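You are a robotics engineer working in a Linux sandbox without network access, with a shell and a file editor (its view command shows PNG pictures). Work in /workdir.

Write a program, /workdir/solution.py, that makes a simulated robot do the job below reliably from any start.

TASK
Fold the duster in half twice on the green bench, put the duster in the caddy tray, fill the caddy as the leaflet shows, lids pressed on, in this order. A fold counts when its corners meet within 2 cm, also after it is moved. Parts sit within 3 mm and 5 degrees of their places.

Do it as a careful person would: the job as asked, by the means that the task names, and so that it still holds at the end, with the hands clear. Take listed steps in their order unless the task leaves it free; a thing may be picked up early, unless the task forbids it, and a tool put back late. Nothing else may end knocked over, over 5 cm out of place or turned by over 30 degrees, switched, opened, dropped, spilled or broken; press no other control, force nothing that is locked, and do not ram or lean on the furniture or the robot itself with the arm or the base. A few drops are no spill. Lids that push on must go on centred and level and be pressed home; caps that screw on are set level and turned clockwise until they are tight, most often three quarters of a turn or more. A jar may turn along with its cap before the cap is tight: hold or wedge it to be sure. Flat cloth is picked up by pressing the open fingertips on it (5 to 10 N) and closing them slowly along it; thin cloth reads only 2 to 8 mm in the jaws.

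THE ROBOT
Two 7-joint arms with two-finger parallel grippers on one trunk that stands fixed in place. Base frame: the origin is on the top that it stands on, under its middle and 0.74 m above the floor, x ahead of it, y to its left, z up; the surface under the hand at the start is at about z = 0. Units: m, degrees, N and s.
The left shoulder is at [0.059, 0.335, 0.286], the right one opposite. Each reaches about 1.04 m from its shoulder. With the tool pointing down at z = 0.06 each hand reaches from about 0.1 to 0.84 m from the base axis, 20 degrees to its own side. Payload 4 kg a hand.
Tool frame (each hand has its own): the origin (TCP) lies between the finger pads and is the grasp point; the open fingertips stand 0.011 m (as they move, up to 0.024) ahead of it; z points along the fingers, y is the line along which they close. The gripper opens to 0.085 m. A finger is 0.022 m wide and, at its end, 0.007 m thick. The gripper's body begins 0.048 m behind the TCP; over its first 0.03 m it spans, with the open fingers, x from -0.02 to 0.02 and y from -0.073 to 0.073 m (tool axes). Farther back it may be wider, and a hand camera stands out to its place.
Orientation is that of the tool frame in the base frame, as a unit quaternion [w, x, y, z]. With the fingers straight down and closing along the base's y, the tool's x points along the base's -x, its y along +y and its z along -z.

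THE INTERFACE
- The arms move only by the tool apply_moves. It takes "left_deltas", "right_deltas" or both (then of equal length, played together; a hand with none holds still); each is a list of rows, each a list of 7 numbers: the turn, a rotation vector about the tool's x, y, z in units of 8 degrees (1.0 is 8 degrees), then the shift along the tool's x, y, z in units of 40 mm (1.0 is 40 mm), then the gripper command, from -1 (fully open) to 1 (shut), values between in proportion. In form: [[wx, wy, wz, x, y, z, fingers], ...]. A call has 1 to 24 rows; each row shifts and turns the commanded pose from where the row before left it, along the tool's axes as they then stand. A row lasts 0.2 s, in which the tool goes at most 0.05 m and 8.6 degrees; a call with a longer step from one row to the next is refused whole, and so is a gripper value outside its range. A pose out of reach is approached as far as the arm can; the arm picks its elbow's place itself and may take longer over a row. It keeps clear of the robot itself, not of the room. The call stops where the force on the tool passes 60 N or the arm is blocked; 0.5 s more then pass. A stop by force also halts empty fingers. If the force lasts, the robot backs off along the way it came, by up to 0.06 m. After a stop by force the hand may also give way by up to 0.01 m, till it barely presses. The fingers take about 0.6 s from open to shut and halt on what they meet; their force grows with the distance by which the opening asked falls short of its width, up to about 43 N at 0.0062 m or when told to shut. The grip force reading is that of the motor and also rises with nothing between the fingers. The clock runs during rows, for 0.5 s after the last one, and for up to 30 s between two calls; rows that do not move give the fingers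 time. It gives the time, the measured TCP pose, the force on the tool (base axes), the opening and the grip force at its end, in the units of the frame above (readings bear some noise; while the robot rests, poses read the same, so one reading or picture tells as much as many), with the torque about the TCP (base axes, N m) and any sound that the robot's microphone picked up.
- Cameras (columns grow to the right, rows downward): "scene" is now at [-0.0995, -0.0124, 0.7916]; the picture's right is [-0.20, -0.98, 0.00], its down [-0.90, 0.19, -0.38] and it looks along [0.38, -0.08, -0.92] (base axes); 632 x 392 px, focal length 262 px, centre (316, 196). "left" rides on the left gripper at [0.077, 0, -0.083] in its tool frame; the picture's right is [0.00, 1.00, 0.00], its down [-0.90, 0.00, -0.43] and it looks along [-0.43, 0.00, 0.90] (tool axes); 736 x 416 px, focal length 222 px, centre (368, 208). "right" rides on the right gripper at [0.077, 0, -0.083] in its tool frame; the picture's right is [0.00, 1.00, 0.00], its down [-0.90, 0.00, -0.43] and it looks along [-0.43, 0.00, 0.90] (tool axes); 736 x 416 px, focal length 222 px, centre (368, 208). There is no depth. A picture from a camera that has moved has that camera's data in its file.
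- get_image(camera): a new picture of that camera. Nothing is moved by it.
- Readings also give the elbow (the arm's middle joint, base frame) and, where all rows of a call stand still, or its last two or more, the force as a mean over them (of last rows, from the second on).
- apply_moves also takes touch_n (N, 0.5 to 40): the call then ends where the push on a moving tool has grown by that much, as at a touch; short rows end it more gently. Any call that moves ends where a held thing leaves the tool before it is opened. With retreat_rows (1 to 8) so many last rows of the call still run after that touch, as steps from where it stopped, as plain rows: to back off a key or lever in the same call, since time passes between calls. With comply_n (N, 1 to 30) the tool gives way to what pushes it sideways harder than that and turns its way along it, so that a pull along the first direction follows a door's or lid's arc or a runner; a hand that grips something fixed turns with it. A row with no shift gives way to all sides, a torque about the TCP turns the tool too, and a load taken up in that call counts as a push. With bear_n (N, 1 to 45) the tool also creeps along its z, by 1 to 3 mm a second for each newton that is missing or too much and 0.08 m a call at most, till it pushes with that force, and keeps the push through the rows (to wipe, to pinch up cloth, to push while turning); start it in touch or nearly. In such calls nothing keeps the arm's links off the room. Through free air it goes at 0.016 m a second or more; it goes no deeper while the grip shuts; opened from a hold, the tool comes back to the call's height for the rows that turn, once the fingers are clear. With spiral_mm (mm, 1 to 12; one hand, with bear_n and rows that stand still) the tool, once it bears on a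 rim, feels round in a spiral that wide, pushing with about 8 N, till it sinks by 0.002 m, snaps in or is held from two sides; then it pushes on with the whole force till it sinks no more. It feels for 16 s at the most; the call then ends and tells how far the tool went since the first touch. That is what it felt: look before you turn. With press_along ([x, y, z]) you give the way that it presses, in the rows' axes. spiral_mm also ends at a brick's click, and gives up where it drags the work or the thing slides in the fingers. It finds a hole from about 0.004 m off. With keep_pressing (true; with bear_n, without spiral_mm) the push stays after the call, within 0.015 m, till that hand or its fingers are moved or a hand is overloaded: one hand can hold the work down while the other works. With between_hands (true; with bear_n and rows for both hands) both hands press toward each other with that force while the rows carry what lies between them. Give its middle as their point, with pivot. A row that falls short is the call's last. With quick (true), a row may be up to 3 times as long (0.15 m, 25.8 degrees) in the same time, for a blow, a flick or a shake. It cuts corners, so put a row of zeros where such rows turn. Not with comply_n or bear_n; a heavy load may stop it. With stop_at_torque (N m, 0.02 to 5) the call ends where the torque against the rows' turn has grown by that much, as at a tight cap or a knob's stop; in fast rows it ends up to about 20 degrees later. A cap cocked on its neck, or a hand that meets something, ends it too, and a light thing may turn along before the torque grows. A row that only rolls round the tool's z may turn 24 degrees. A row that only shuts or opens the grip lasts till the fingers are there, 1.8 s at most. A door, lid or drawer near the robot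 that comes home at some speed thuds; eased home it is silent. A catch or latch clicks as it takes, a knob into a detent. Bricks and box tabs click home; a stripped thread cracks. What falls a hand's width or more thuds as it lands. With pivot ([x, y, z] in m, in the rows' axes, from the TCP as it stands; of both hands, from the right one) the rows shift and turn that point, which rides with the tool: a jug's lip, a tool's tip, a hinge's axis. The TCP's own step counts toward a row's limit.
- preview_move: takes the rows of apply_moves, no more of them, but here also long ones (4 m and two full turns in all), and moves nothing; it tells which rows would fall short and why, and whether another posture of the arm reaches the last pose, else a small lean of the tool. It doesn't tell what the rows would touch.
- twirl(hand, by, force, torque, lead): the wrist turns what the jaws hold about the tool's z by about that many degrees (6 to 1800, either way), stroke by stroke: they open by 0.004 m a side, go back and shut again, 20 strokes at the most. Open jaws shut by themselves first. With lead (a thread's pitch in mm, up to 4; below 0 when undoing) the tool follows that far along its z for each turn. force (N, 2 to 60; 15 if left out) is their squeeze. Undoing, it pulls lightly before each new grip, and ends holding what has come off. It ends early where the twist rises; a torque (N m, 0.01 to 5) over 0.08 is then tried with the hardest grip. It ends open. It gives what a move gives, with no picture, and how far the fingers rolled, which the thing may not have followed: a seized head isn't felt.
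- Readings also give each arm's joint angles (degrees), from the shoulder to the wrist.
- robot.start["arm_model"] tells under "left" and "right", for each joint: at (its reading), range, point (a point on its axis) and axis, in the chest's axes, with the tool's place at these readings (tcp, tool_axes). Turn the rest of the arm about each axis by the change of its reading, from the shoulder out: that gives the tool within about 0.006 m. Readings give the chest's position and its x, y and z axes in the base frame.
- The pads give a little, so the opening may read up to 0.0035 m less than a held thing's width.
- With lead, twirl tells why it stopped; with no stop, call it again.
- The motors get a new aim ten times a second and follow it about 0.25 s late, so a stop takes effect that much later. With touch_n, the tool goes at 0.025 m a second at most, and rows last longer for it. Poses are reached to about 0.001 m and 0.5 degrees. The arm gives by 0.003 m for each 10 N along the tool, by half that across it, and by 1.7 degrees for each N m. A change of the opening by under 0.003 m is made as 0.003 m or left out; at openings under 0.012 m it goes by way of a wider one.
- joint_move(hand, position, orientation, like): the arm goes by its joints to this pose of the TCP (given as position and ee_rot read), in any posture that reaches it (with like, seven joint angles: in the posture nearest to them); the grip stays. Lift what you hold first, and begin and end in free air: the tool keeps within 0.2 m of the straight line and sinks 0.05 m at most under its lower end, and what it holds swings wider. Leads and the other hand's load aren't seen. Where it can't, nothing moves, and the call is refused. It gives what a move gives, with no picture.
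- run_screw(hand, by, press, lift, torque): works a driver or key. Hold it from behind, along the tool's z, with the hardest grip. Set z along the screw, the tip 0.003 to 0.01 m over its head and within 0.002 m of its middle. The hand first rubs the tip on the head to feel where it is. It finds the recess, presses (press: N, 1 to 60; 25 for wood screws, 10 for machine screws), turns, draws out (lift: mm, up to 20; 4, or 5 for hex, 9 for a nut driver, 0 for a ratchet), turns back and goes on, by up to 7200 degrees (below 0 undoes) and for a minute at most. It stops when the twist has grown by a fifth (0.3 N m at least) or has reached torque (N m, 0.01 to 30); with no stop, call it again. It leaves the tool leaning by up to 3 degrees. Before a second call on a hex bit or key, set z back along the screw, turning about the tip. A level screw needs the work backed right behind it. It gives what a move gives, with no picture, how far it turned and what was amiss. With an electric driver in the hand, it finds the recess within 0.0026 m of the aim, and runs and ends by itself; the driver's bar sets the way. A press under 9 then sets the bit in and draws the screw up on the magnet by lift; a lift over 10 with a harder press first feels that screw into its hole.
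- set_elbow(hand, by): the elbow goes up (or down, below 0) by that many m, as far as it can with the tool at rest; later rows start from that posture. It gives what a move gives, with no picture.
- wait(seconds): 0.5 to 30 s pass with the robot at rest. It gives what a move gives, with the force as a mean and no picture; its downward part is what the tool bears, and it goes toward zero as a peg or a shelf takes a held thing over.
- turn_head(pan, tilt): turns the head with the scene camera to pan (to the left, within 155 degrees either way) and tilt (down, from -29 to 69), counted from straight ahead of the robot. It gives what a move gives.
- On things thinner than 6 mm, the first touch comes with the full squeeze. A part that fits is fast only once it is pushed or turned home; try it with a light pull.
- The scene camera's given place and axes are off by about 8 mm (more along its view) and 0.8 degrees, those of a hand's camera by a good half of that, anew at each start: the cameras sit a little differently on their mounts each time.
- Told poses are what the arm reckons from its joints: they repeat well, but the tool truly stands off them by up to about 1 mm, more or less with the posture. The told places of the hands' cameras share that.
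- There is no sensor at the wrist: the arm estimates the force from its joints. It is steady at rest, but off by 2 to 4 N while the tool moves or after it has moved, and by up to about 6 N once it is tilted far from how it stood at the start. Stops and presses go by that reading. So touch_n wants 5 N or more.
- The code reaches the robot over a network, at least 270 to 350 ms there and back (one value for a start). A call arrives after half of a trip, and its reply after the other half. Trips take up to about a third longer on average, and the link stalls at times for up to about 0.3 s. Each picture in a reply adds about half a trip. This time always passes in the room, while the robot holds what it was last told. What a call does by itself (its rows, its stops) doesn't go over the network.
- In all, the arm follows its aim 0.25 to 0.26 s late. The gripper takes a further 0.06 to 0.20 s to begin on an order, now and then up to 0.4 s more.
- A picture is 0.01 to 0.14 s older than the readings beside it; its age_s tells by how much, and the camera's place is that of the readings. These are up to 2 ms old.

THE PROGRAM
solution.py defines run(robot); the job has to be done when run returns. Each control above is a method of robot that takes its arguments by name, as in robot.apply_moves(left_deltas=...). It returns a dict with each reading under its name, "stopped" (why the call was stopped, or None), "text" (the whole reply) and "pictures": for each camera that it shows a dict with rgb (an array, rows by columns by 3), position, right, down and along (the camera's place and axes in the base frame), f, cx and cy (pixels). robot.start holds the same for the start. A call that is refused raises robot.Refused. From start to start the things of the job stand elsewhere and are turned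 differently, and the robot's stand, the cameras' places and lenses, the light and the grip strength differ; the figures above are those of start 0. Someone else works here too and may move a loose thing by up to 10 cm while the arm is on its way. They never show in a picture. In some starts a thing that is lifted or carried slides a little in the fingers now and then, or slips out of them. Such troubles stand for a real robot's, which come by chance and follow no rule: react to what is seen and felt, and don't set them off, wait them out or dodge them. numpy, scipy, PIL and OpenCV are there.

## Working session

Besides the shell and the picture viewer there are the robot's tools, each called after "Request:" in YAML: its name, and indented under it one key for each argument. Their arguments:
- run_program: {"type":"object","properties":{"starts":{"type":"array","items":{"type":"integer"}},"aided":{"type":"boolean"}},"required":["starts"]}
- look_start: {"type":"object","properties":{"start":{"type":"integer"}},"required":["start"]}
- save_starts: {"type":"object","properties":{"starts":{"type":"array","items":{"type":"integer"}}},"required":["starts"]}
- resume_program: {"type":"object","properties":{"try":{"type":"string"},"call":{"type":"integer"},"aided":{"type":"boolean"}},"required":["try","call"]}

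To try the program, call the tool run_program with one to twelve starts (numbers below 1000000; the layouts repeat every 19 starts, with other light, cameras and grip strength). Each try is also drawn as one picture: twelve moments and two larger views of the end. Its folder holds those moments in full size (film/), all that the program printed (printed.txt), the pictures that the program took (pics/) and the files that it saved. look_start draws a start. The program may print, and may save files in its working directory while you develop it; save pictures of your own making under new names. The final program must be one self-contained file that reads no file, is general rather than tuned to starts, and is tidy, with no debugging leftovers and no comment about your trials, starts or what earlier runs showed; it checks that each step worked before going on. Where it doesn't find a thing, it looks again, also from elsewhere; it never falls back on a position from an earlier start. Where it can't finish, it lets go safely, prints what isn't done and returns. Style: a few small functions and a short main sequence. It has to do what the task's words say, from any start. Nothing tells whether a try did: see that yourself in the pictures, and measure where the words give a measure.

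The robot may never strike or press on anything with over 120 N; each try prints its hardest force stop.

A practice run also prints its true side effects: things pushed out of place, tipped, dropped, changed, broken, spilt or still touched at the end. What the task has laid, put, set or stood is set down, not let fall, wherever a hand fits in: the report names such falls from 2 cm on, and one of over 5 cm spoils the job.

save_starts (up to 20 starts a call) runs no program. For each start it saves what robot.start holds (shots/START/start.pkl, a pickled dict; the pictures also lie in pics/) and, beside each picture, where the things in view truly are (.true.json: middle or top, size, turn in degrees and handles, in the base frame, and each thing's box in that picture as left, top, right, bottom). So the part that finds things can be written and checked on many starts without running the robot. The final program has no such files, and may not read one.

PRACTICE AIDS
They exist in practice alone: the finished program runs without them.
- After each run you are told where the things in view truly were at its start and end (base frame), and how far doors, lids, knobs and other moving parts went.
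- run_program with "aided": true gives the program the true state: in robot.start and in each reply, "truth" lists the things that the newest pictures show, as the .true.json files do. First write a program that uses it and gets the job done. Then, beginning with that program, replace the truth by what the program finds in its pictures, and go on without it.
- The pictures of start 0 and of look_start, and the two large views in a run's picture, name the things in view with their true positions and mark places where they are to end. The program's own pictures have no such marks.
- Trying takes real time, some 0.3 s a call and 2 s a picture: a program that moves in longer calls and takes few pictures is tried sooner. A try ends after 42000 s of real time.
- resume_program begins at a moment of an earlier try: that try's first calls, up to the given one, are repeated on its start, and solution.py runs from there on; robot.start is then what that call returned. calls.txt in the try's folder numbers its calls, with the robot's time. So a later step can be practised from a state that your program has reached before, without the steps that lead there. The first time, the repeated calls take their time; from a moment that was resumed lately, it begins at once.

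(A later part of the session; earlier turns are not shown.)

View /workdir/v/a.png

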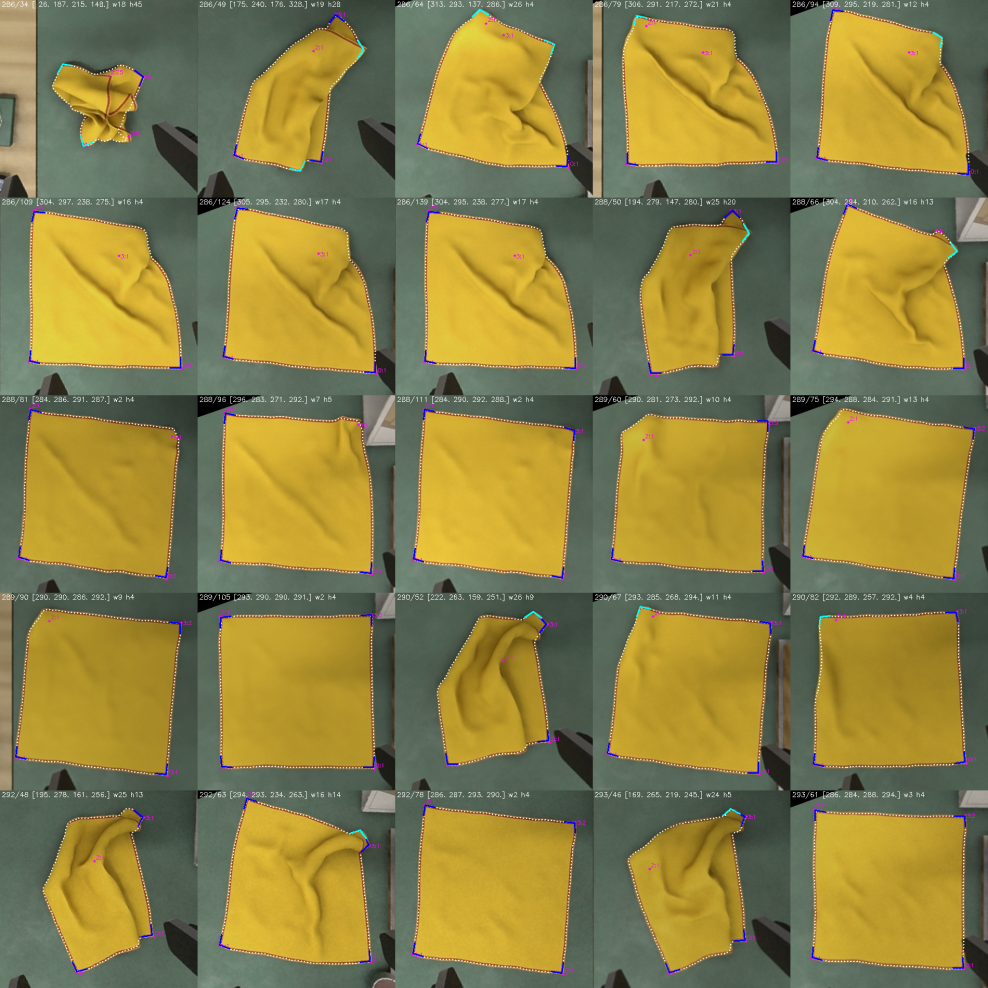

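```bash
cd /workdir && cat > dev/t_f7.py <<'EOF'
# flap lengths in the second fold, hung and laid
import sys,re,glob,numpy as np
for run in sys.argv[1:]:
  for d in sorted(glob.glob(f'/workdir/runs/{run}_start*')):
    seg=re.split(r'VIEW ',open(d+'/log.txt').read())
    for a,b in zip(seg[1:],seg[2:]):
        if ' L 2 ' in a.split('\n')[0] and ' laid ' in a and ' pinched ' in a and 'regrip' not in a and (g:=re.search(r'GAP (\d+) (\[.*\]\])',b)):
            P,H,L=(np.array(eval(re.search(t+r' \d+ \[.*?\] (\[.*\]\])',a)[1])) for t in('pinched','hung','laid')); F=np.array(eval(g[2]))
            print(d[-12:].replace('_start',':'),re.search(r'pinched \d+ (\[.*?\])',a)[1],'P',np.linalg.norm(P[:,:2],axis=1).round().astype(int),'hung',165-H[:,2],'x',H[:,0],'laid',-L[:,0],'y',L[:,1],'end',F[:,0],g[1])
EOF
python3 dev/t_f7.py 033 036 037; grep -n "hung A\|hung B\|hung C\|laid" runs/035_start191/log.txt | tail -8 | cut -c1-150; cat dev/exp17.py
```

```text
033:130 [0.0039, 0.0048] P [135 131 136 132] hung [130 134 136 133] x [-8 10 11  1] laid [133 122 131 130] y [28 27 28 29] end [-2  9  0  1] 11
033:145 [0.0076, 0.0024] P [130 136 135 125] hung [146 144 132 125] x [  5 -18  -7   1] laid [140 140 131  99] y [-5 -7 24  2] end [-10 -10   0  31] 42
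033:149 [0.0073, 0.0036] P [137 126 135 128] hung [128 126 139 133] x [-19   0  -2 -15] laid [133 118 136 132] y [25 29 25 20] end [ 3 18  0  4] 20
033:151 [0.004, 0.0027] P [135 127 134 130] hung [131 128 137 132] x [-10  14  16 -11] laid [133 114 130 130] y [27 30 26 27] end [-3 16  0  0] 19
/033:77 [0.0048, 0.0032] P [133 134 137 132] hung [132 135 138 138] x [-7  9  7 -2] laid [133 123 132 134] y [27 25 27 26] end [-1  9  0 -2] 12
/033:80 [0.0056, 0.0032] P [133 132 136 132] hung [131 135 140 139] x [-4 14 12 -3] laid [132 123 135 137] y [28 23 22 25] end [ 3 12  0 -2] 14
/033:81 [0.004, 0.006] P [136 130 135 133] hung [131 135 137 136] x [-14  12  13   2] laid [132 119 131 131] y [33 27 30 33] end [-1 12  0  0] 15
036:266 [0.0048, 0.0064] P [135 133 137 133] hung [132 136 139 137] x [-12   4   1  -9] laid [131 116 132 132] y [32 32 31 29] end [ 1 16  0  0] 17
036:268 [0.0045, 0.0032] P [134 132 135 132] hung [133 137 138 137] x [-12   9   9  -8] laid [134 123 132 134] y [24 22 24 22] end [-2  9  0 -2] 12
036:269 [0.006, 0.0044] P [132 134 134 135] hung [131 135 139 139] x [-7 10 12 -6] laid [132 120 134 136] y [24 25 27 25] end [ 2 14  0 -2] 16
036:272 [0.0056, 0.0044] P [135 133 137 134] hung [131 135 139 138] x [-10  10   7   0] laid [132 122 134 135] y [28 28 28 27] end [ 3 13  0 -1] 14
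036:275 [0.004, 0.0032] P [135 116 131 134] hung [133 123 139 139] x [-7  8  7 -6] laid [134 111 132 134] y [26 26 28 28] end [-1 21  0 -2] 23
036:276 [0.0059, 0.0051] P [135 131 136 132] hung [129 136 140 139] x [-12  10   1  -1] laid [130 118 135 134] y [31 29 26 28] end [ 4 17  0  0] 17
036:279 [0.0065, 0.0061] P [136 132 137 133] hung [132 136 138 140] x [-8  6  7  0] laid [132 121 133 136] y [31 27 26 28] end [ 0 12  0 -3] 15
036:280 [0.0044, 0.0033] P [135 131 136 131] hung [133 136 138 137] x [-10   7   8  -3] laid [134 119 132 132] y [27 24 28 28] end [-3 12  0 -1] 16
036:281 [0.0044, 0.0032] P [134 123 134 131] hung [132 126 137 136] x [-7  5  1  0] laid [133 110 128 131] y [20 10 25 20] end [-5 18  0 -3] 25
036:282 [0.0051, 0.0045] P [134 129 133 133] hung [138 129 133 138] x [ -5 -10   9  10] laid [134 130 121 134] y [25 26 34 24] end [-13  -9   0 -13] 16
036:282 [0.0064, 0.0038] P [131 107 132 129] hung [133 119 139 130] x [ 19  12 -12 -10] laid [116 120 134 129] y [33  6 27 30] end [19 15  0  6] 27
037:285 [0.0053, 0.0048] P [135 132 135 134] hung [130 134 137 137] x [-11   7   8  -6] laid [131 121 133 133] y [33 27 28 28] end [ 2 12  0  0] 13
037:286 [0.004, 0.0036] P [136 130 134 136] hung [133 134 135 138] x [-5 11 11 -6] laid [133 115 130 134] y [29 28 25 25] end [-3 15  0 -4] 19
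037:287 [0.0055, 0.0059] P [138 131 136 132] hung [134 134 137 136] x [-9  9 10 -4] laid [134 124 132 133] y [31 24 28 27] end [-2  8  0 -2] 13
037:289 [0.0046, 0.0027] P [134 133 133 134] hung [131 133 135 137] x [-7 15 15 -2] laid [132 116 133 133] y [30 30 28 29] end [ 1 16  0  0] 16
037:292 [0.0048, 0.0032] P [136 131 136 132] hung [132 135 137 136] x [-6  9 10  2] laid [132 122 132 132] y [30 23 27 26] end [ 3 11  0  1] 12
037:293 [0.0038, 0.0046] P [136 130 136 132] hung [129 131 135 134] x [-10  12  13  -2] laid [132 121 133 132] y [35 27 30 32] end [ 1 12  0  0] 14
037:301 [0.0044, 0.0044] P [137 115 130 133] hung [133 122 139 136] x [-5  3  2 -5] laid [134 111 134 134] y [24 19 11 19] end [ 0 23  0  0] 24
33:[  705]     laid 137 [0.0024, 0.0024] [[-283,-103,3],[-78,109,3],[-74,109,1],[-284,-101,1]]
40:[ 1000]     hung C 172 [0.0049, 0.0032] [[-18,22,41],[9,17,36],[-4,18,34],[-5,19,36]]
41:[ 1041]     laid C 174 [0.0049, 0.0032] [[-117,24,4],[-105,15,1],[-118,12,1],[-117,22,2]]
42:[ 1072]     hung A 176 [0.0049, 0.0032] [[-24,24,21],[-3,21,15],[-13,23,14],[-15,21,16]]
43:[ 1108]     laid A 178 [0.0049, 0.0032] [[-116,28,7],[-107,29,1],[-118,26,3],[-116,28,4]]
44:[ 1140]     hung B 180 [0.0049, 0.0032] [[-23,24,25],[-2,21,19],[-11,23,18],[-13,21,21]]
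45:[ 1180]     laid B 182 [0.0049, 0.0032] [[-117,26,7],[-104,28,1],[-118,27,3],[-117,27,4]]
import os
S=int(os.getcwd().split('start')[-1].split('_')[0]) if 'start' in os.getcwd() else 0
VAR=dict(zip([190,191,193,194,195,196,197,198,199,200,201,203],
  [dict(o=o,tent=t,extra=e,order=k) for o,t,e,k in [(.06,1,2,'BAC'),(.06,1,2,'CAB'),(.06,1,2,'BCA'),(.06,1,1,'CBA'),(.06,0,2,'BAC'),(.06,0,2,'CAB'),(.06,0,1,'BCA'),(.075,1,2,'CBA'),(.075,1,2,'BAC'),(.075,0,2,'CAB'),(.075,0,2,'BCA'),(.075,0,1,'CBA')]])).get(S,dict(o=.06,tent=1,extra=0,order='BAC'))
def trail_of(k,L):
    return dict(A=[(0.19,L+.022,17),(0.18,L-.001,17),(0.125,L-.023,17),(0.095,L-.047,25),(0.04,0.04,35),(0,0.013,35)],
                B=[(0.19,L+.022,17),(0.188,L+.005,17),(0.125,L-.012,17),(0.095,L-.028,25),(0.04,0.05,35),(0,0.013,35)],
                C=[(0.19,L+.022,17),(0.188,L+.004,17),(0.15,L-.004,17),(0.115,L-.03,25),(0.06,0.035,35),(0.03,0.015,35),(0,0.013,35)])[k]
def halving2(rig,tips,end,angle,k,L):
    middle, line, back = tips.mean(axis=0), tips[0] - tips[1], heading(angle + 90)
    start, close, turned = end + 0.19 * back, norm(line) < 0.135, norm(line) * heading(angle)
    path = [(middle, 0, line, 0), (middle, 0.05, line, 0), ((middle + start) / 2, 0.17, line, 8),
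            (start, 0.17, norm(line) * unit(line + turned), 17), *((end + left * back, height, turned, tilt) for left, height, tilt in trail_of(k,L))]
    grips, *moves = holding(rig, [abreast(*place, close, tilt) for *place, tilt in path], square=True)
    d=VAR['o']/2
    return grips, moves[:4], moves[4:], stepped(moves[-1], -d * back, 0.02 * Z - d * back, 0.06 * Z)
def fold_again(rig, view):
    ends = (view.quad + np.roll(view.quad, -1, axis=0))[np.argsort(view.size)[2:]] / 2
    ends, end = ends[np.argsort(ends @ view.folds().sum(axis=0))], beside(rig, (rig.room.board[0, 3] + 0.39) / 2, 0.31)
    tips=ends + np.outer([-0.025, 0.012], unit(ends[0] - ends[1])); o=VAR['o']; L=.143-(o-.04)/2
    plans={}
    for k in VAR['order']:
        with suppress(NoRoom): plans[k]=halving2(rig,tips,end,88,k,L)
    log('ACT',''.join(plans)+str(VAR))
    grips, up, down, off = next(iter(plans.values()))
    come_down(rig, view, grips, up + down + off, o)
    if VAR['tent']:
        rig.glide({"left": [shifted(rig.tool("left"), 0.04 * Z)]}, 0.08)
        shut_on(rig,['right'],on_top(rig,['right'],7))
        for mover, height in (("right", 0.03), ("right", 0.003), ("left", 0.005)):
            rig.glide({mover: [shifted(grips[mover], height * Z) @ pose(Z*(fingertip(0)-fingertip(o))*(mover=='left'))]}, 0.05)
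        shut_on(rig,['left'],on_top(rig,['left'],5))
    else: shut_on(rig,list(HANDS),on_top(rig,HANDS,6))
    cnote(rig,'pinched',HANDS)
    for i,(k,(g,u,down,off)) in enumerate(plans.items()):
        carry(rig,u if i==0 else [{h:shifted(down[0][h],.07*heading(-2)) for h in HANDS},down[0]])
        cnote(rig,'hung '+k,HANDS); carry(rig,down,.08); cnote(rig,'laid '+k,HANDS)
    release(rig,off); EX['n']=99
    return end + 0.06 * heading(170)
EX={'n':0,'extra':0}
_advance=advance
def advance(rig,view,stuck,fussy):
    EX['n']+=1
    if EX['n']>8: raise SystemExit
    if view.layers is None and view.area>.7*SIDE**2 and EX['extra']<VAR['extra']:
        EX['extra']+=1; q=view.quad[[2,3,1,0] if EX['extra']==1 else [1,0,2,3]]
        return spread(rig,view,*[Corner(q[i],unit([q[1-i]-q[i],q[i+2]-q[i]]),True) for i in (0,1)])
    return _advance(rig,view,stuck,False)
def fill_caddy(rig): pass
_run=run
def run(robot):
    with suppress(SystemExit): _run(robot)
```

```bash
cd /workdir && for s in 288 290 301; do sed -n '/ACT F/,$p' runs/037_start$s/log.txt | cut -c8-190 | head -22; echo; done
```

```text
 ACT F14
   leans [-1, 3]
   agree 0.98
   shut 122 [(0.002, 0), (0.0023, 3)]
     pinched 123 [0.002, 0.0023] [[-158,-257,1],[-120,35,1],[131,10,1],[92,-279,1]]
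     hung 126 [0.002, 0.0023] [[-202,-181,29],[4,28,38],[2,27,29],[-195,-174,34]]
     laid 128 [0.002, 0.0023] [[-285,-99,12],[-75,107,3],[-77,110,1],[-268,-104,8]]
 VIEW 142 t 296 L 2 [383,441] [147,293,149,294] bl [1,3,2,4] w 2 hem 6 open 0.51 GAP [4,18] z[9,3,1,9]
   leans [4, 8]
   agree 0.98
   shut 155 [(0.0053, 8)]
   shut 161 [(0.0023, 4)]
 ACT regripl
   shut 169 [(0.0026, 5)]
 ACT regripl
   shut 177 [(0.0053, 4)]
     pinched 178 [0.0053, 0.005] [[-108,-70,9],[64,102,3],[71,110,1],[-92,-75,8]]
     hung 181 [0.0043, 0.0026] [[-17,32,38],[5,28,45],[10,25,26],[-16,14,35]]
     laid 183 [0.0043, 0.0026] [[-124,36,11],[-108,34,1],[-131,30,1],[-128,23,11]]
 VIEW 192 t 429 L 4 [320,320] [146,152,151,153] bl [4,4,5,5] w 2 hem 7 open 0.27 GAP 25 [[7,6,10],[23,4,1],[0,0,1],[3,-7,11]]
   agree 0.96
   shut 200 [(0.0026, 15)]

 ACT F0
   leans [-3, 3]
   agree 0.95
   shut 93 [(0.0024, 3), (0.0024, 3)]
     pinched 94 [0.0024, 0.0024] [[-124,-268,1],[-123,28,1],[124,-16,1],[137,-251,1]]
     hung 97 [0.0024, 0.0024] [[-192,-181,32],[8,29,36],[-17,5,31],[-184,-181,29]]
     laid 99 [0.0024, 0.0024] [[-280,-91,3],[-71,107,8],[-82,69,18],[-274,-87,1]]
 VIEW 107 t 235 L 2 [384,444] [149,289,148,289] bl [2,4,7,12] w 2 hem 4 open 0.5 GAP [42,7] z[3,7,17,1]
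   leans [3, 6]
   agree 0.99
   shut 119 [(0.0036, 6)]
   shut 125 [(0.0024, 3)]
 ACT regripl
   shut 133 [(0.0024, 3)]
 ACT regripl
   shut 141 [(0.0072, 3)]
     pinched 142 [0.0072, 0.0036] [[-109,-78,3],[65,98,9],[57,59,17],[-107,-85,1]]
     hung 145 [0.0024, 0.0031] [[-5,19,31],[10,14,32],[31,-41,5],[15,-41,1]]
     laid 147 [0.0024, 0.0031] [[-132,25,2],[-121,22,1],[-166,-40,1],[-166,-41,3]]
 VIEW 156 t 351 L None [338,311] [162,168,147,160] bl [10,19,4,2] w 18 hem 24 open 0.3 GAP 77 [[33,65,2],[45,62,1],[0,0,1],[0,-1,3]]
   drag [417,241] [650,350]
   agree 0.95

 ACT F8
   leans [-3, 3]
   agree 0.98
   shut 178 [(0.0032, 3), (0.0027, 3)]
     pinched 179 [0.0032, 0.0027] [[-109,-273,1],[-129,20,1],[129,21,1],[117,-275,1]]
     hung 182 [0.0024, 0.0027] [[-189,-194,30],[8,12,32],[18,18,34],[-176,-206,29]]
     laid 184 [0.0024, 0.0027] [[-287,-99,3],[-76,110,1],[-65,105,1],[-282,-98,1]]
 VIEW 192 t 389 L 2 [385,393] [146,297,146,293] bl [1,4,5,0] w 2 hem 6 open 0.51 GAP [11,5] z[3,1,1,1]
   leans [4, 11]
   agree 0.99
   shut 204 [(0.0044, 11)]
   shut 210 [(0.0044, 3)]
     pinched 211 [0.0044, 0.0044] [[-111,-80,3],[76,86,1],[97,87,1],[-107,-79,1]]
     hung 214 [0.0044, 0.0041] [[-5,16,32],[3,16,43],[2,7,26],[-5,14,29]]
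     laid 216 [0.0044, 0.0041] [[-134,24,3],[-111,19,2],[-134,11,1],[-134,19,2]]
 VIEW 225 t 468 L 4 [348,313] [152,153,146,152] bl [6,3,4,4] w 2 hem 4 open 0.26 GAP 24 [[0,13,3],[23,8,2],[0,0,1],[0,8,2]]
   agree 0.95
   shut 233 [(0.0041, 15)]
     laid 236 [0.0032] [[-141,94,43],[-133,115,22],[-142,99,41],[-142,93,41]]
 VIEW 244 t 508 L None [401,65] [161,155,150,168] bl [16,6,3,8] w 15 hem 18 open 0.27 GAP 32 [[0,-5,43],[9,17,22],[0,0,40],[0,-6,41]]
```

```bash
cd /workdir && python3 dev/views.py 037 5 0.52 301:32,47,63,78,93,108,127,142,168,192 303:33,48,63,78,93,108,123,138,165,189 288:142,192,213 301:225,244; grep -h "drag" runs/037_start30[13]/log.txt runs/037_start286/log.txt | cut -c10-60 | paste -sd' '
```

```text
 drag [414,414] [650,350]  drag [416,353] [280,230]  drag [493,315] [650,560]  drag [372,388] [280,230]  drag [586,486] [650,560]  drag [352,287] [280,230]  drag [589,493] [650,560]  drag [395,418] [650,350]  drag [416,352] [280,230]  drag [295,448] [280,560]  drag [482,313] [650,350]  drag [433,253] [280,230]  drag [320,471] [280,560]  drag [393,309] [420,230]  drag [437,427] [650,350]  drag [365,394] [280,230]  drag [572,388] [650,560]  drag [383,297] [280,230]  drag [587,482] [650,560]  drag [359,283] [280,230]  drag [590,487] [650,560]
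```

View /workdir/v/a.png

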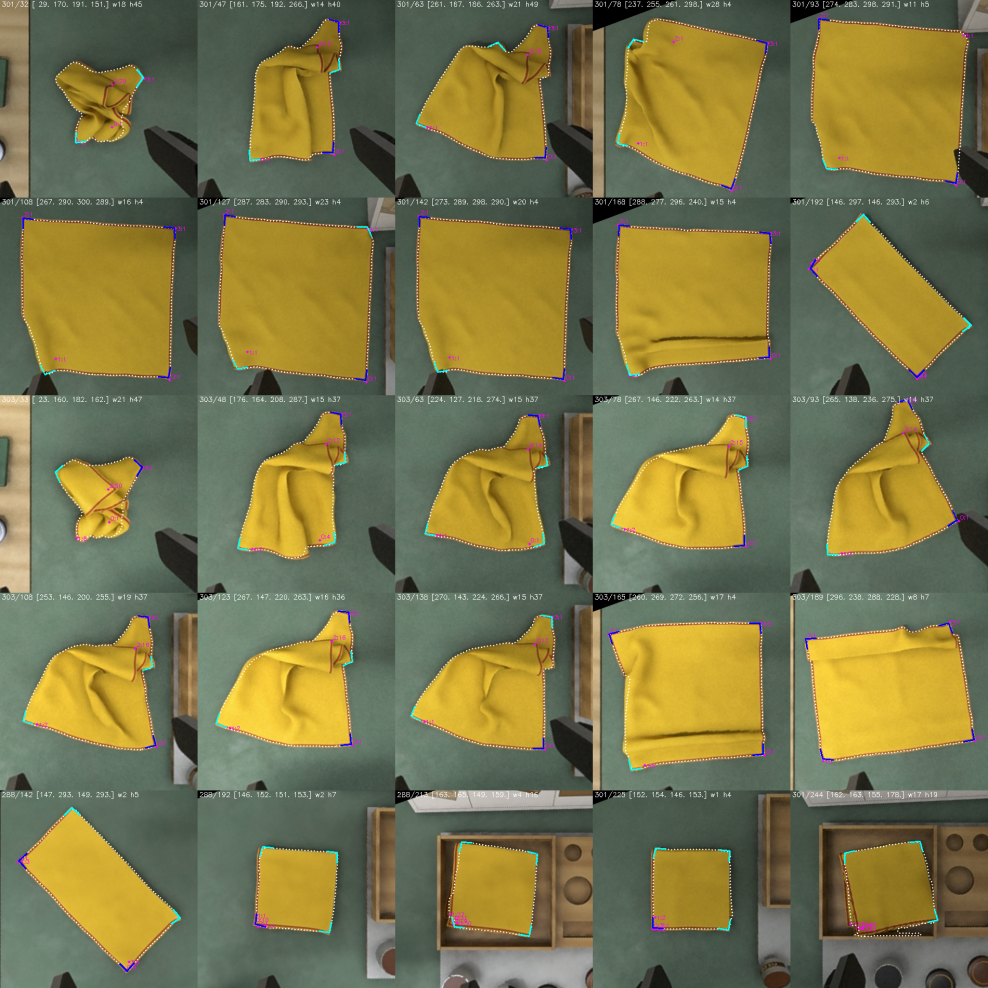

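```bash
cd /workdir/dev && cat cached.py; (python3 t_cache.py 036 & python3 t_cache.py 037 035; wait) 2>&1 | tail -3
cat > t_runs.py <<'EOF'
from cached import *
for key,V,C,o in cached(*sys.argv[1:]):
    if o<.75: continue
    n,h=V.rim; h=ndimage.median_filter(h,7,mode='wrap'); k=np.argmax(h); lab,c=ndimage.label(~np.roll(h,-k)); L=sorted(np.bincount(lab)[1:].tolist())[::-1][:3]
    inside=[norm((V.outline-c)[:,:2]).min() for c in C]
    print(key,o,'runs',L,'in',(np.array(inside)*1000).round().astype(int),'z',(C[:,2]*1000).round().astype(int).max(),'bl',(V.blunt*1000).round().astype(int),'w',round(V.waviness*1000),'h',round(V.hem_depth()*1000),''.join('h' if c.hemmed else '-' for c in V.corners),'M'*(V.middle_line is not None))
EOF
python3 t_runs.py 036 037
```

```text
import sys,pickle; sys.path.insert(0,'/workdir/dev')
from views import *
def cached(*runs):
    for run in runs:
        for key,(D,C,o) in pickle.load(open(f'/workdir/v/cache_{run}.pkl','rb')).items():
            V=TopView.__new__(TopView); V.__dict__.update({k:(v.astype(np.float32) if getattr(v,'dtype',0)==np.float16 else v) for k,v in D.items()})
            yield run+':'+key.replace('/',':'),V,C,o
036 130
037 91
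035 76
036:266:70 0.78 runs [214] in [3 5 6 5] z 1 bl [4 5 1 4] w 9 h 4 -hhh M
036:266:96 0.82 runs [] in [4 3 5 4] z 1 bl [3 6 1 4] w 4 h 4 hhh- M
036:266:123 0.85 runs [227] in [3 1 6 4] z 1 bl [4 2 2 4] w 10 h 4 hhh- M
036:266:155 0.87 runs [] in [3 4 5 4] z 1 bl [7 5 2 6] w 4 h 4 hhh- M
036:268:74 0.84 runs [4] in [4 3 4 4] z 1 bl [ 0 11  3  3] w 7 h 5 hhhh M
036:269:73 0.86 runs [] in [5 3 3 4] z 1 bl [8 7 3 3] w 4 h 4 hhhh M
036:272:72 0.85 runs [109, 12] in [3 3 5 5] z 1 bl [6 4 5 2] w 10 h 5 -hhh M
036:272:96 0.83 runs [16] in [4 4 4 5] z 1 bl [ 6  3  0 16] w 10 h 4 -hhh M
036:272:123 0.84 runs [27, 4] in [4 3 4 4] z 1 bl [4 5 4 7] w 8 h 4 hhh 
036:272:138 0.97 runs [30] in [4 3 4 5] z 18 bl [3 6 3 4] w 7 h 4 hhh M
036:272:153 0.96 runs [28] in [1 3 4 4] z 18 bl [1 5 2 4] w 7 h 4 hhh M
036:275:75 0.88 runs [131, 10] in [5 3 3 4] z 1 bl [4 0 5 2] w 10 h 4 hhhh M
036:276:72 0.91 runs [] in [3 3 1 3] z 6 bl [7 6 0 3] w 8 h 4 hhhh M
036:278:76 0.81 runs [155, 38] in [4 0 5 4] z 1 bl [5 1 1 3] w 20 h 4 hh-- 
036:278:91 0.92 runs [164] in [5 2 3 3] z 1 bl [4 0 5 3] w 9 h 4 hhh- 
036:278:115 0.86 runs [] in [4 2 3 4] z 2 bl [ 6  4  5 10] w 7 h 4 hhhh M
036:279:84 0.96 runs [75] in [5 3 5 4] z 3 bl [3 5 8 1] w 7 h 4 hh-h M
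036:279:111 0.82 runs [] in [4 4 3 3] z 4 bl [ 3 15  3  0] w 11 h 4 hhhh M
036:280:72 0.86 runs [] in [2 4 5 3] z 2 bl [ 1 11  2  1] w 8 h 4 hhhh M
036:281:71 0.82 runs [16] in [ 5 10  5  5] z 3 bl [ 2 10  1  2] w 5 h 4 hhh M
036:281:95 0.81 runs [180, 17] in [5 9 3 5] z 4 bl [ 5 12  1 13] w 19 h 4 hhh 
036:281:121 0.84 runs [13] in [5 8 3 5] z 3 bl [5 9 3 4] w 4 h 8 hhh M
036:281:146 0.8 runs [191, 15] in [5 9 3 5] z 4 bl [ 5 13  1 12] w 20 h 4 hhh 
036:281:171 0.9 runs [13] in [5 9 3 4] z 3 bl [12  4  2  4] w 5 h 4 hhh M
036:281:196 0.82 runs [193, 14] in [5 9 3 5] z 5 bl [ 5 11  3 16] w 16 h 4 hhh M
036:282:114 0.81 runs [16, 14, 8] in [5 3 5 3] z 1 bl [4 3 6 4] w 9 h 4 hhhh 
036:282:138 0.82 runs [160, 9] in [3 3 3 3] z 5 bl [2 3 4 3] w 7 h 4 hhhh M
036:282:317 0.79 runs [142, 34, 15] in [37 20  3  9] z 1 bl [11  5 31  5] w 18 h 4 h- 
036:282:343 0.9 runs [35, 15] in [ 1 19  4  6] z 8 bl [15  1 20  7] w 4 h 4 hh 
036:282:369 0.84 runs [29, 14] in [ 2 16  3  8] z 7 bl [ 8  7 19  5] w 6 h 4 hh 
036:282:384 0.93 runs [33, 14] in [ 2 18  3  8] z 8 bl [ 8  4 20  5] w 7 h 4 hh 
036:282:410 0.85 runs [32, 13, 6] in [ 1 19  2  7] z 9 bl [14  2 19  1] w 8 h 5 h- 
036:282:437 0.85 runs [30] in [ 1 17  3  2] z 12 bl [ 2  4 17  5] w 4 h 5 hhh 
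036:282:452 0.97 runs [32] in [ 1 17  3  3] z 8 bl [ 3  1 13  4] w 5 h 4 hhh M
036:282:478 0.8 runs [27, 4] in [ 1 13  2  3] z 12 bl [ 3  2 11  3] w 8 h 4 hhh M
036:284:384 0.75 runs [130, 32, 12] in [ 3 59  2  7] z 23 bl [16  2 22 24] w 20 h 60 h 
036:284:399 0.86 runs [135, 10, 4] in [ 0 69  1  7] z 13 bl [ 8  2 17 26] w 17 h 65 hh 
036:284:426 0.8 runs [15, 10] in [4 3 1 7] z 17 bl [7 4 5 5] w 17 h 5 hhh M
036:284:451 0.89 runs [10] in [2 4 3 7] z 16 bl [8 1 4 7] w 6 h 5 hhh M
036:284:477 0.8 runs [7] in [2 3 2 6] z 17 bl [1 6 3 7] w 11 h 5 hhh M
036:284:492 0.86 runs [8] in [2 3 3 6] z 16 bl [ 3 10  3  8] w 3 h 5 hhh M
037:285:61 0.99 runs [] in [4 3 4 3] z 2 bl [4 3 3 0] w 2 h 4 hhhh M
037:286:79 0.8 runs [60, 50] in [ 4  3 15 48] z 1 bl [21  5 28  2] w 21 h 4 h-h 
037:286:94 0.84 runs [49] in [ 3  3  3 46] z 1 bl [18  4 12  1] w 12 h 4 h-hh 
037:286:109 0.87 runs [54] in [ 3  3  3 59] z 1 bl [17  4  9 14] w 16 h 4 hhh 
037:286:124 0.86 runs [52] in [ 4  2  4 55] z 1 bl [15  3  9 11] w 17 h 4 hhh 
037:286:139 0.87 runs [57] in [ 4  3  3 59] z 1 bl [17  4  8 15] w 17 h 4 hhh 
037:286:163 0.88 runs [14] in [3 2 3 3] z 1 bl [3 7 7 2] w 11 h 5 -hhhh M
037:287:62 0.97 runs [] in [5 4 3 3] z 1 bl [3 3 3 0] w 3 h 5 hhhh M
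037:288:66 0.81 runs [30] in [3 4 3 2] z 1 bl [15  7 13  7] w 16 h 13 h-hh 
037:288:81 0.96 runs [11] in [5 4 4 8] z 1 bl [4 3 4 9] w 2 h 4 hhh M
037:288:96 0.94 runs [8] in [3 4 4 3] z 1 bl [ 9  2  2 10] w 7 h 5 hhh 
037:288:111 0.97 runs [] in [4 4 3 1] z 1 bl [2 3 2 5] w 2 h 4 hhhh M
037:289:60 0.94 runs [56] in [ 4  3 34  0] z 9 bl [ 5  4 26  1] w 10 h 4 hhh M
037:289:75 0.97 runs [49] in [ 4  3 23  3] z 2 bl [ 1  3 26  1] w 13 h 4 hhh M
037:289:90 0.98 runs [39] in [ 5  3 20  3] z 2 bl [ 3  2 22  2] w 9 h 4 hhh M
037:289:105 0.99 runs [] in [3 3 3 3] z 3 bl [1 2 5 2] w 2 h 4 hhhh M
037:290:67 0.95 runs [106] in [ 5  3 12  4] z 1 bl [ 4  6 15  1] w 11 h 4 hh-h M
037:290:82 0.93 runs [154] in [5 3 7 4] z 1 bl [3 7 1 1] w 4 h 4 hh-h M
037:292:63 0.84 runs [25] in [3 3 3 2] z 1 bl [16  5 10  4] w 16 h 14 hh-hh 
037:292:78 0.99 runs [] in [4 3 3 3] z 2 bl [3 2 4 0] w 2 h 4 hhhh M
037:293:61 0.98 runs [] in [3 4 5 3] z 2 bl [4 2 3 1] w 3 h 4 hhhh M
037:301:78 0.78 runs [195, 41] in [ 5 13 38  4] z 1 bl [10  2 33  4] w 28 h 4 hh-- 
037:301:93 0.94 runs [90] in [ 5 21  3  3] z 1 bl [ 3 17 13  6] w 11 h 5 hh- 
037:301:108 0.94 runs [98] in [ 6 22  3  3] z 1 bl [ 2 21  9  2] w 16 h 4 hhh- 
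037:301:127 0.95 runs [81, 9] in [ 5 30  4  2] z 1 bl [ 3 29  4  9] w 23 h 4 h-h- M
037:301:142 0.96 runs [96] in [ 5 23  4  3] z 1 bl [ 2 26  7  2] w 20 h 4 hhh- M
037:301:168 0.88 runs [66] in [4 3 4 3] z 1 bl [ 0 20  5  2] w 15 h 4 hhh- M
037:303:165 0.82 runs [176] in [4 4 3 2] z 3 bl [ 1  4 10  4] w 17 h 4 hhh- 
037:303:189 0.79 runs [] in [4 4 3 4] z 1 bl [ 3  6  0 13] w 8 h 7 hhhh M
```

```bash
cd /workdir/dev && cat > t_hem2.py <<'EOF'
from views import *
out=[]
for arg in sys.argv[2:]:
    s,cs=arg.split(':'); r,L=opened(f'/workdir/runs/{sys.argv[1]}_start{s}')
    for n in map(int,cs.split(',')):
        P,d=pair(r,n); V=TopView(P,centre(P,d)); half=.18; st=np.arange(half,-half,-.001); g=np.stack(np.meshgrid(st,st,[0],indexing='ij'),-1)[:,:,0]+level(V.middle,V.origin[2])
        a=sample(bgr(P[0]),P[0].project(g)).astype(np.uint8); b=sample(bgr(P[1]),P[1].project(g)).astype(np.uint8); h=cv2.applyColorMap((V.at(V.any_hem,g)*400).clip(0,255).astype(np.uint8),cv2.COLORMAP_JET)
        px=lambda P:(half-(np.array(P)-V.middle)[...,[1,0]])*1000
        dots(h,px(V.outline[::10]),(255,255,255)); cv2.putText(a,f'{s}/{n}',(3,12),0,.42,(255,255,255),1); out+=[a,b,h]
cv2.imwrite('/workdir/v/a.png',grid(out,3))
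EOF
python3 t_hem2.py 036 266:96,123 281:95
```

```text
(no output)
```

View /workdir/v/a.png

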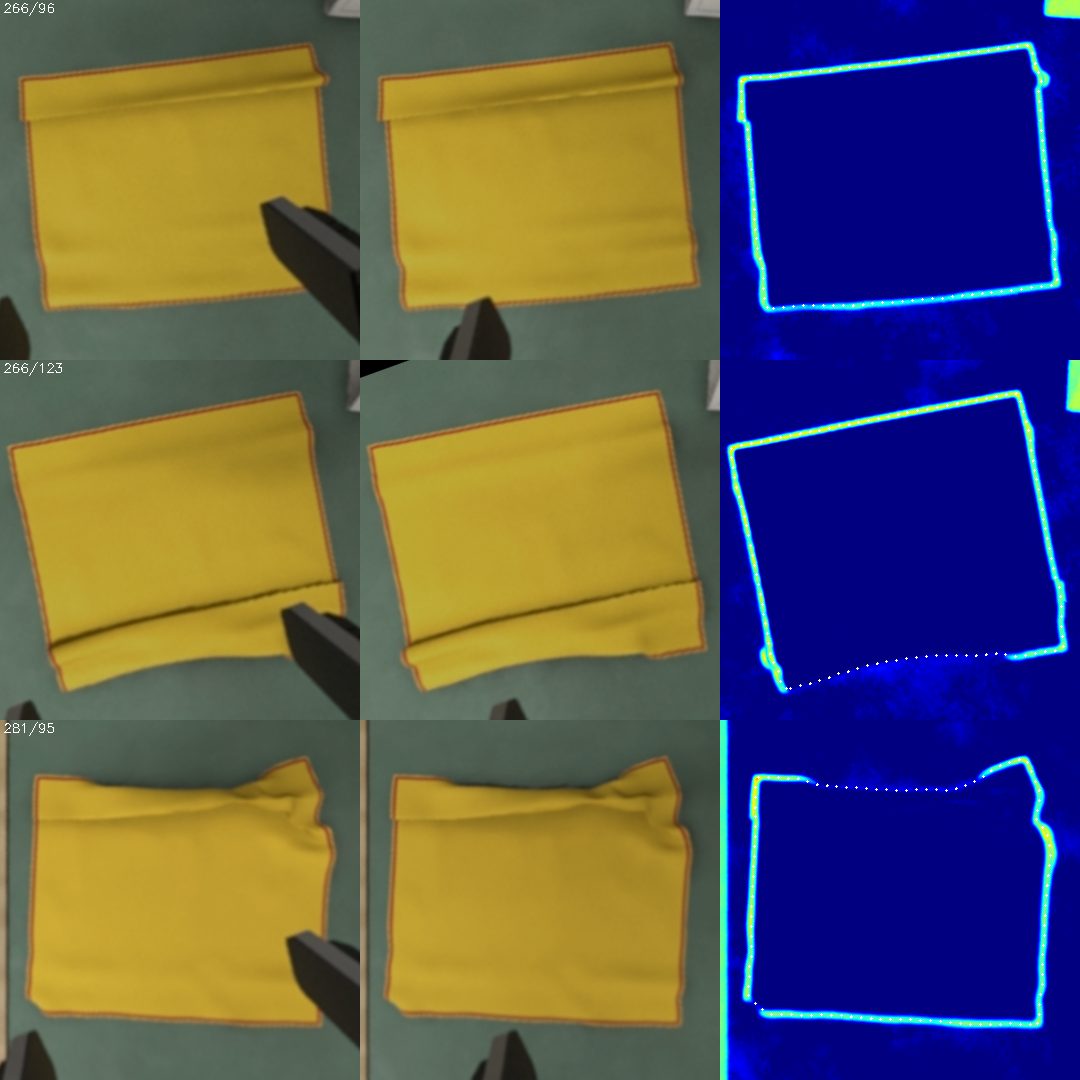

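```bash
cd /workdir && cp src/85_cloth.py dev/old_85_v2.py && cp src/80_cloth_see.py dev/old_80_v2.py && cat dev/ed.py && cat dev/t_dry.py && cat src/10_geom.py | sed -n 1,119p
```

```text
def sub(p,*pairs):
    p=p if '/' in p else [f for f in __import__('glob').glob('/workdir/src/*.py') if p in f][0]
    s=open(p).read()
    for a,b in zip(pairs[::2],pairs[1::2]):
        assert s.count(a)==1,(p,a,s.count(a)); s=s.replace(a,b)
    open(p,'w').write(s)
import os,sys,time; sys.path.insert(0,'/workdir/dev')
from off import *; from truth_tab import truth
import cv2
for s in map(int,sys.argv[1:]):
    ns=load_src('/workdir/dev/notes.py','/workdir/dev/why.py',*os.environ.get('EXTRA','').split()); globals().update({k:v for k,v in ns.items() if k[:2]!='__'})
    f=Fake(ns,s); f.truth=None; T=truth(s); c=level([t for t in T if t['name']=='care caddy'][0]['centre']); L=[t for t in T if t['name']=='caddy leaflet'][0]['centre'][1]-c[1]
    rig=Rig(f); f.rig=rig; rig.folded=False; rig.room=Room(pose(c),pose(c),(L-.225,L+.225)); cy=c[1]
    W=lambda h:max(rig.state[h+'_grip_width'],.004); rig.width=W
    def rect(x,y,a,b,ang=5): return np.array([x,cy+y,.002])+np.array([[a,b,0],[-a,b,0],[-a,-b,0],[a,-b,0]])/2@turn(Z,ang).T
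    d=[t for t in T if t['name']=='duster'][0]['centre']; S={'poly':rect(d[0],d[1]-cy,.09,.16,20)}
    def look(rig,h):
        tool=rig.tool(h); cam=tool@pose(CAMERA,np.transpose([[0,1,0],unit([-.9,0,-.43]),unit([-.43,0,.9])]))
        p=Picture(np.zeros((416,736,3),np.float32)+np.float32([.5,.58,.5]),cam,222,np.array([367.5,207.5]),np.pad(np.ones((412,732),np.uint8),2)); Q=S['poly']; m=Q.mean(0)
        for ins,col in ((0,(1.15,.92,.25)),(.002,(.85,.27,.2)),(.007,(1.15,.92,.25))):
            R=Q+unit(m-Q)*ins+(ins>.005)*S.get('closed',0*X)*.008; R=np.concatenate([np.linspace(a,b,30) for a,b in zip(R,np.roll(R,1,0))]); R=R[(R-cam[:3,3])@cam[:3,2]>.02]
            cv2.fillPoly(p.rgb,[(p.project(R)*8).astype(np.int32)],col,8,3)
        for piece in hand_hulls(W(h)): cv2.fillConvexPoly(p.free,cv2.convexHull(p.project(apply(tool,piece)).clip(-9000,9000).astype(np.int32)),0)
        return p
    ns['look']=look
    rig.glide({h:[pose(level(rig.tool(h)[:3,3],.24),downward())] for h in HANDS}); rig.travel('left',pose(c+[-.02,.5,.2],downward(0,-15)))
    stand_back(rig,-.3); [view(rig,'left',p) for p in SURVEY['left']]; m=np.array([.39,cy+.5,0]); rig.travel('left',pose(m+[0,-.06,.25],downward(200,-15)))
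    out=[]; ns['log']=lambda *a:out.append(a[-1] if len(a)>1 else a[0][4:]) if a[0][:3]=='ACT' else print('WHY',out[-2:],*[np.round(x,3) if isinstance(x,(float,np.ndarray)) else x for x in a]) if os.environ.get('WHY') and ('dies at row' in a or 'swing' in a[0] or 'IK' in str(a)) else None
    def case(name,poly,closed=0*X,stuck=False,flat=True,reset=False):
        if os.environ.get('ONLY') and name not in os.environ['ONLY'].split(): return
        if 'EX' in ns: ns['EX']['n']=0
        S.update(poly=poly,closed=closed); t=f.t; out.append('| '+name)
        try:
            V=overview(rig,poly.mean(0))
            if reset: V.__dict__['layers']=None
            if not flat: V.__dict__['middle_line']=None
            advance(rig,V,2*stuck if stuck else int(reset),True)
        except Trouble as e: out.append('!'+str(e))
        out.append(f'{f.t-t:.0f}s')
    L2=rect(.383,min(.4,.243-cy)+.042,.288,.144,45); L4=rect((c[0]+.39)/2-.06,.315,.144,.144,88)
    case('hang',rect(d[0],d[1]-cy,.12,.16,20),stuck=True)
    case('near',rect(.5,.43,.24,.18,8)); case('far',rect(.43,.455,.288,.288),flat=False,closed=-X)
    case('f1far',rect(.535,.46,.288,.288)); case('f1',rect(.43,.445,.288,.288))
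    case('r2',L2,heading(-45),reset=True); case('f2',L2,heading(-45))
    case('r4',L4,1.4*heading(-47),reset=True); case('h4',L4,1.4*heading(-47),reset=True,stuck=True); case('stow',L4,1.4*heading(-47))
    case('tray',rect(c[0],.079,.144,.144,0)+.02*Z,reset=True); case('kite',rect(.42,.42,.16,.16,45),1.4*X,reset=True)
    print(s,c[:2].round(2),*out)
import itertools
from contextlib import suppress
from dataclasses import dataclass, field, replace
from functools import cached_property

import cv2
import numpy as np
from numpy.linalg import inv
from scipy import ndimage, optimize
from scipy.spatial.transform import Rotation, Slerp

X, Y, Z = np.eye(3)
HANDS = ("left", "right")


class Trouble(Exception):
    """A step did not work out."""


class Slipped(Trouble):
    """What the fingers held has left them."""


class NoRoom(Trouble):
    """A step cannot be made in this way; nothing has been touched."""


# ---------------------------------------------------------------- geometry

def norm(v):
    return np.linalg.norm(v, axis=-1)


def unit(v):
    v = np.asarray(v, float)
    return v / np.maximum(norm(v), 1e-12)[..., None]


def turn(axis, degrees):
    return Rotation.from_rotvec(unit(axis) * np.radians(degrees)).as_matrix()


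def pose(position, rotation=np.eye(3)):
    frame = np.eye(4)
    frame[:3, :3], frame[:3, 3] = rotation, position
    return frame


def shifted(frame, by):
    moved = frame.copy()
    moved[..., :3, 3] += by
    return moved


def raised(frame, height):
    return shifted(frame, Z * max(height - frame[2, 3], 0))


def spun(degrees, axis=Z):
    return pose((0, 0, 0), turn(axis, degrees))


def about(point, motion):
    return pose(point) @ motion @ pose(-point)


def apply(frame, points):
    return np.asarray(points) @ np.swapaxes(frame[..., :3, :3], -1, -2) + (
        frame[..., None, :3, 3] if frame.ndim > 2 else frame[:3, 3])


def turned_by(frame):
    return np.degrees(np.arccos(np.clip((np.trace(frame[..., :3, :3], axis1=-2, axis2=-1) - 1) / 2, -1, 1)))


def angle_between(a, b):
    return np.degrees(np.arccos(np.clip(np.sum(unit(a) * unit(b), -1), -1, 1)))


def heading(degrees):
    return turn(Z, degrees) @ X


def bearing(v):
    return np.degrees(np.arctan2(v[1], v[0]))


def level(point, height=0.0):
    return np.array([point[0], point[1], height])


def downward(yaw=0.0, lean=0.0, roll=0.0):
    """Tool axes with the fingers down. The camera looks towards `yaw`; `lean` tips the fingers that way too."""
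    return Rotation.from_euler("ZXY", [yaw, roll, -lean], degrees=True).as_matrix() * [-1, 1, -1]


def spaced(frames, speed, spin, ease=True):
    """Cut a path of poses per hand into rows of 0.2 s that all hands play together."""
    legs = [np.maximum(norm(np.diff(f[:, :3, 3], axis=0)) / speed, np.degrees(Rotation.from_matrix(
        np.swapaxes(f[:-1, :3, :3], 1, 2) @ f[1:, :3, :3]).magnitude()) / spin) for f in frames]
    times = np.r_[0, np.cumsum(np.max(legs, axis=0) + 1e-5)]
    count = int(np.ceil(times[-1] / 0.2 * (4 / 3 if ease else 1)))
    middle = np.arange(count) + 0.5
    pace = np.minimum(1, np.minimum(middle, count - middle) * 4 / count) if ease else np.ones(count)
    when = np.minimum(np.r_[0, np.cumsum(pace)] / pace.sum() * times[-1], times[-1])
    paths = []
    for f in frames:
        path = np.tile(np.eye(4), (count + 1, 1, 1))
        path[:, :3, :3] = Slerp(times, Rotation.from_matrix(f[:, :3, :3]))(when).as_matrix()
        path[:, :3, 3] = np.transpose([np.interp(when, times, f[:, k, 3]) for k in range(3)])
        paths.append(path)
    return paths


def rough_rows(*paths):
    """Paths cut finely enough to plan with."""
    return spaced([np.array([p[0], *p]) for p in paths], 0.15, 50, ease=False)
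```

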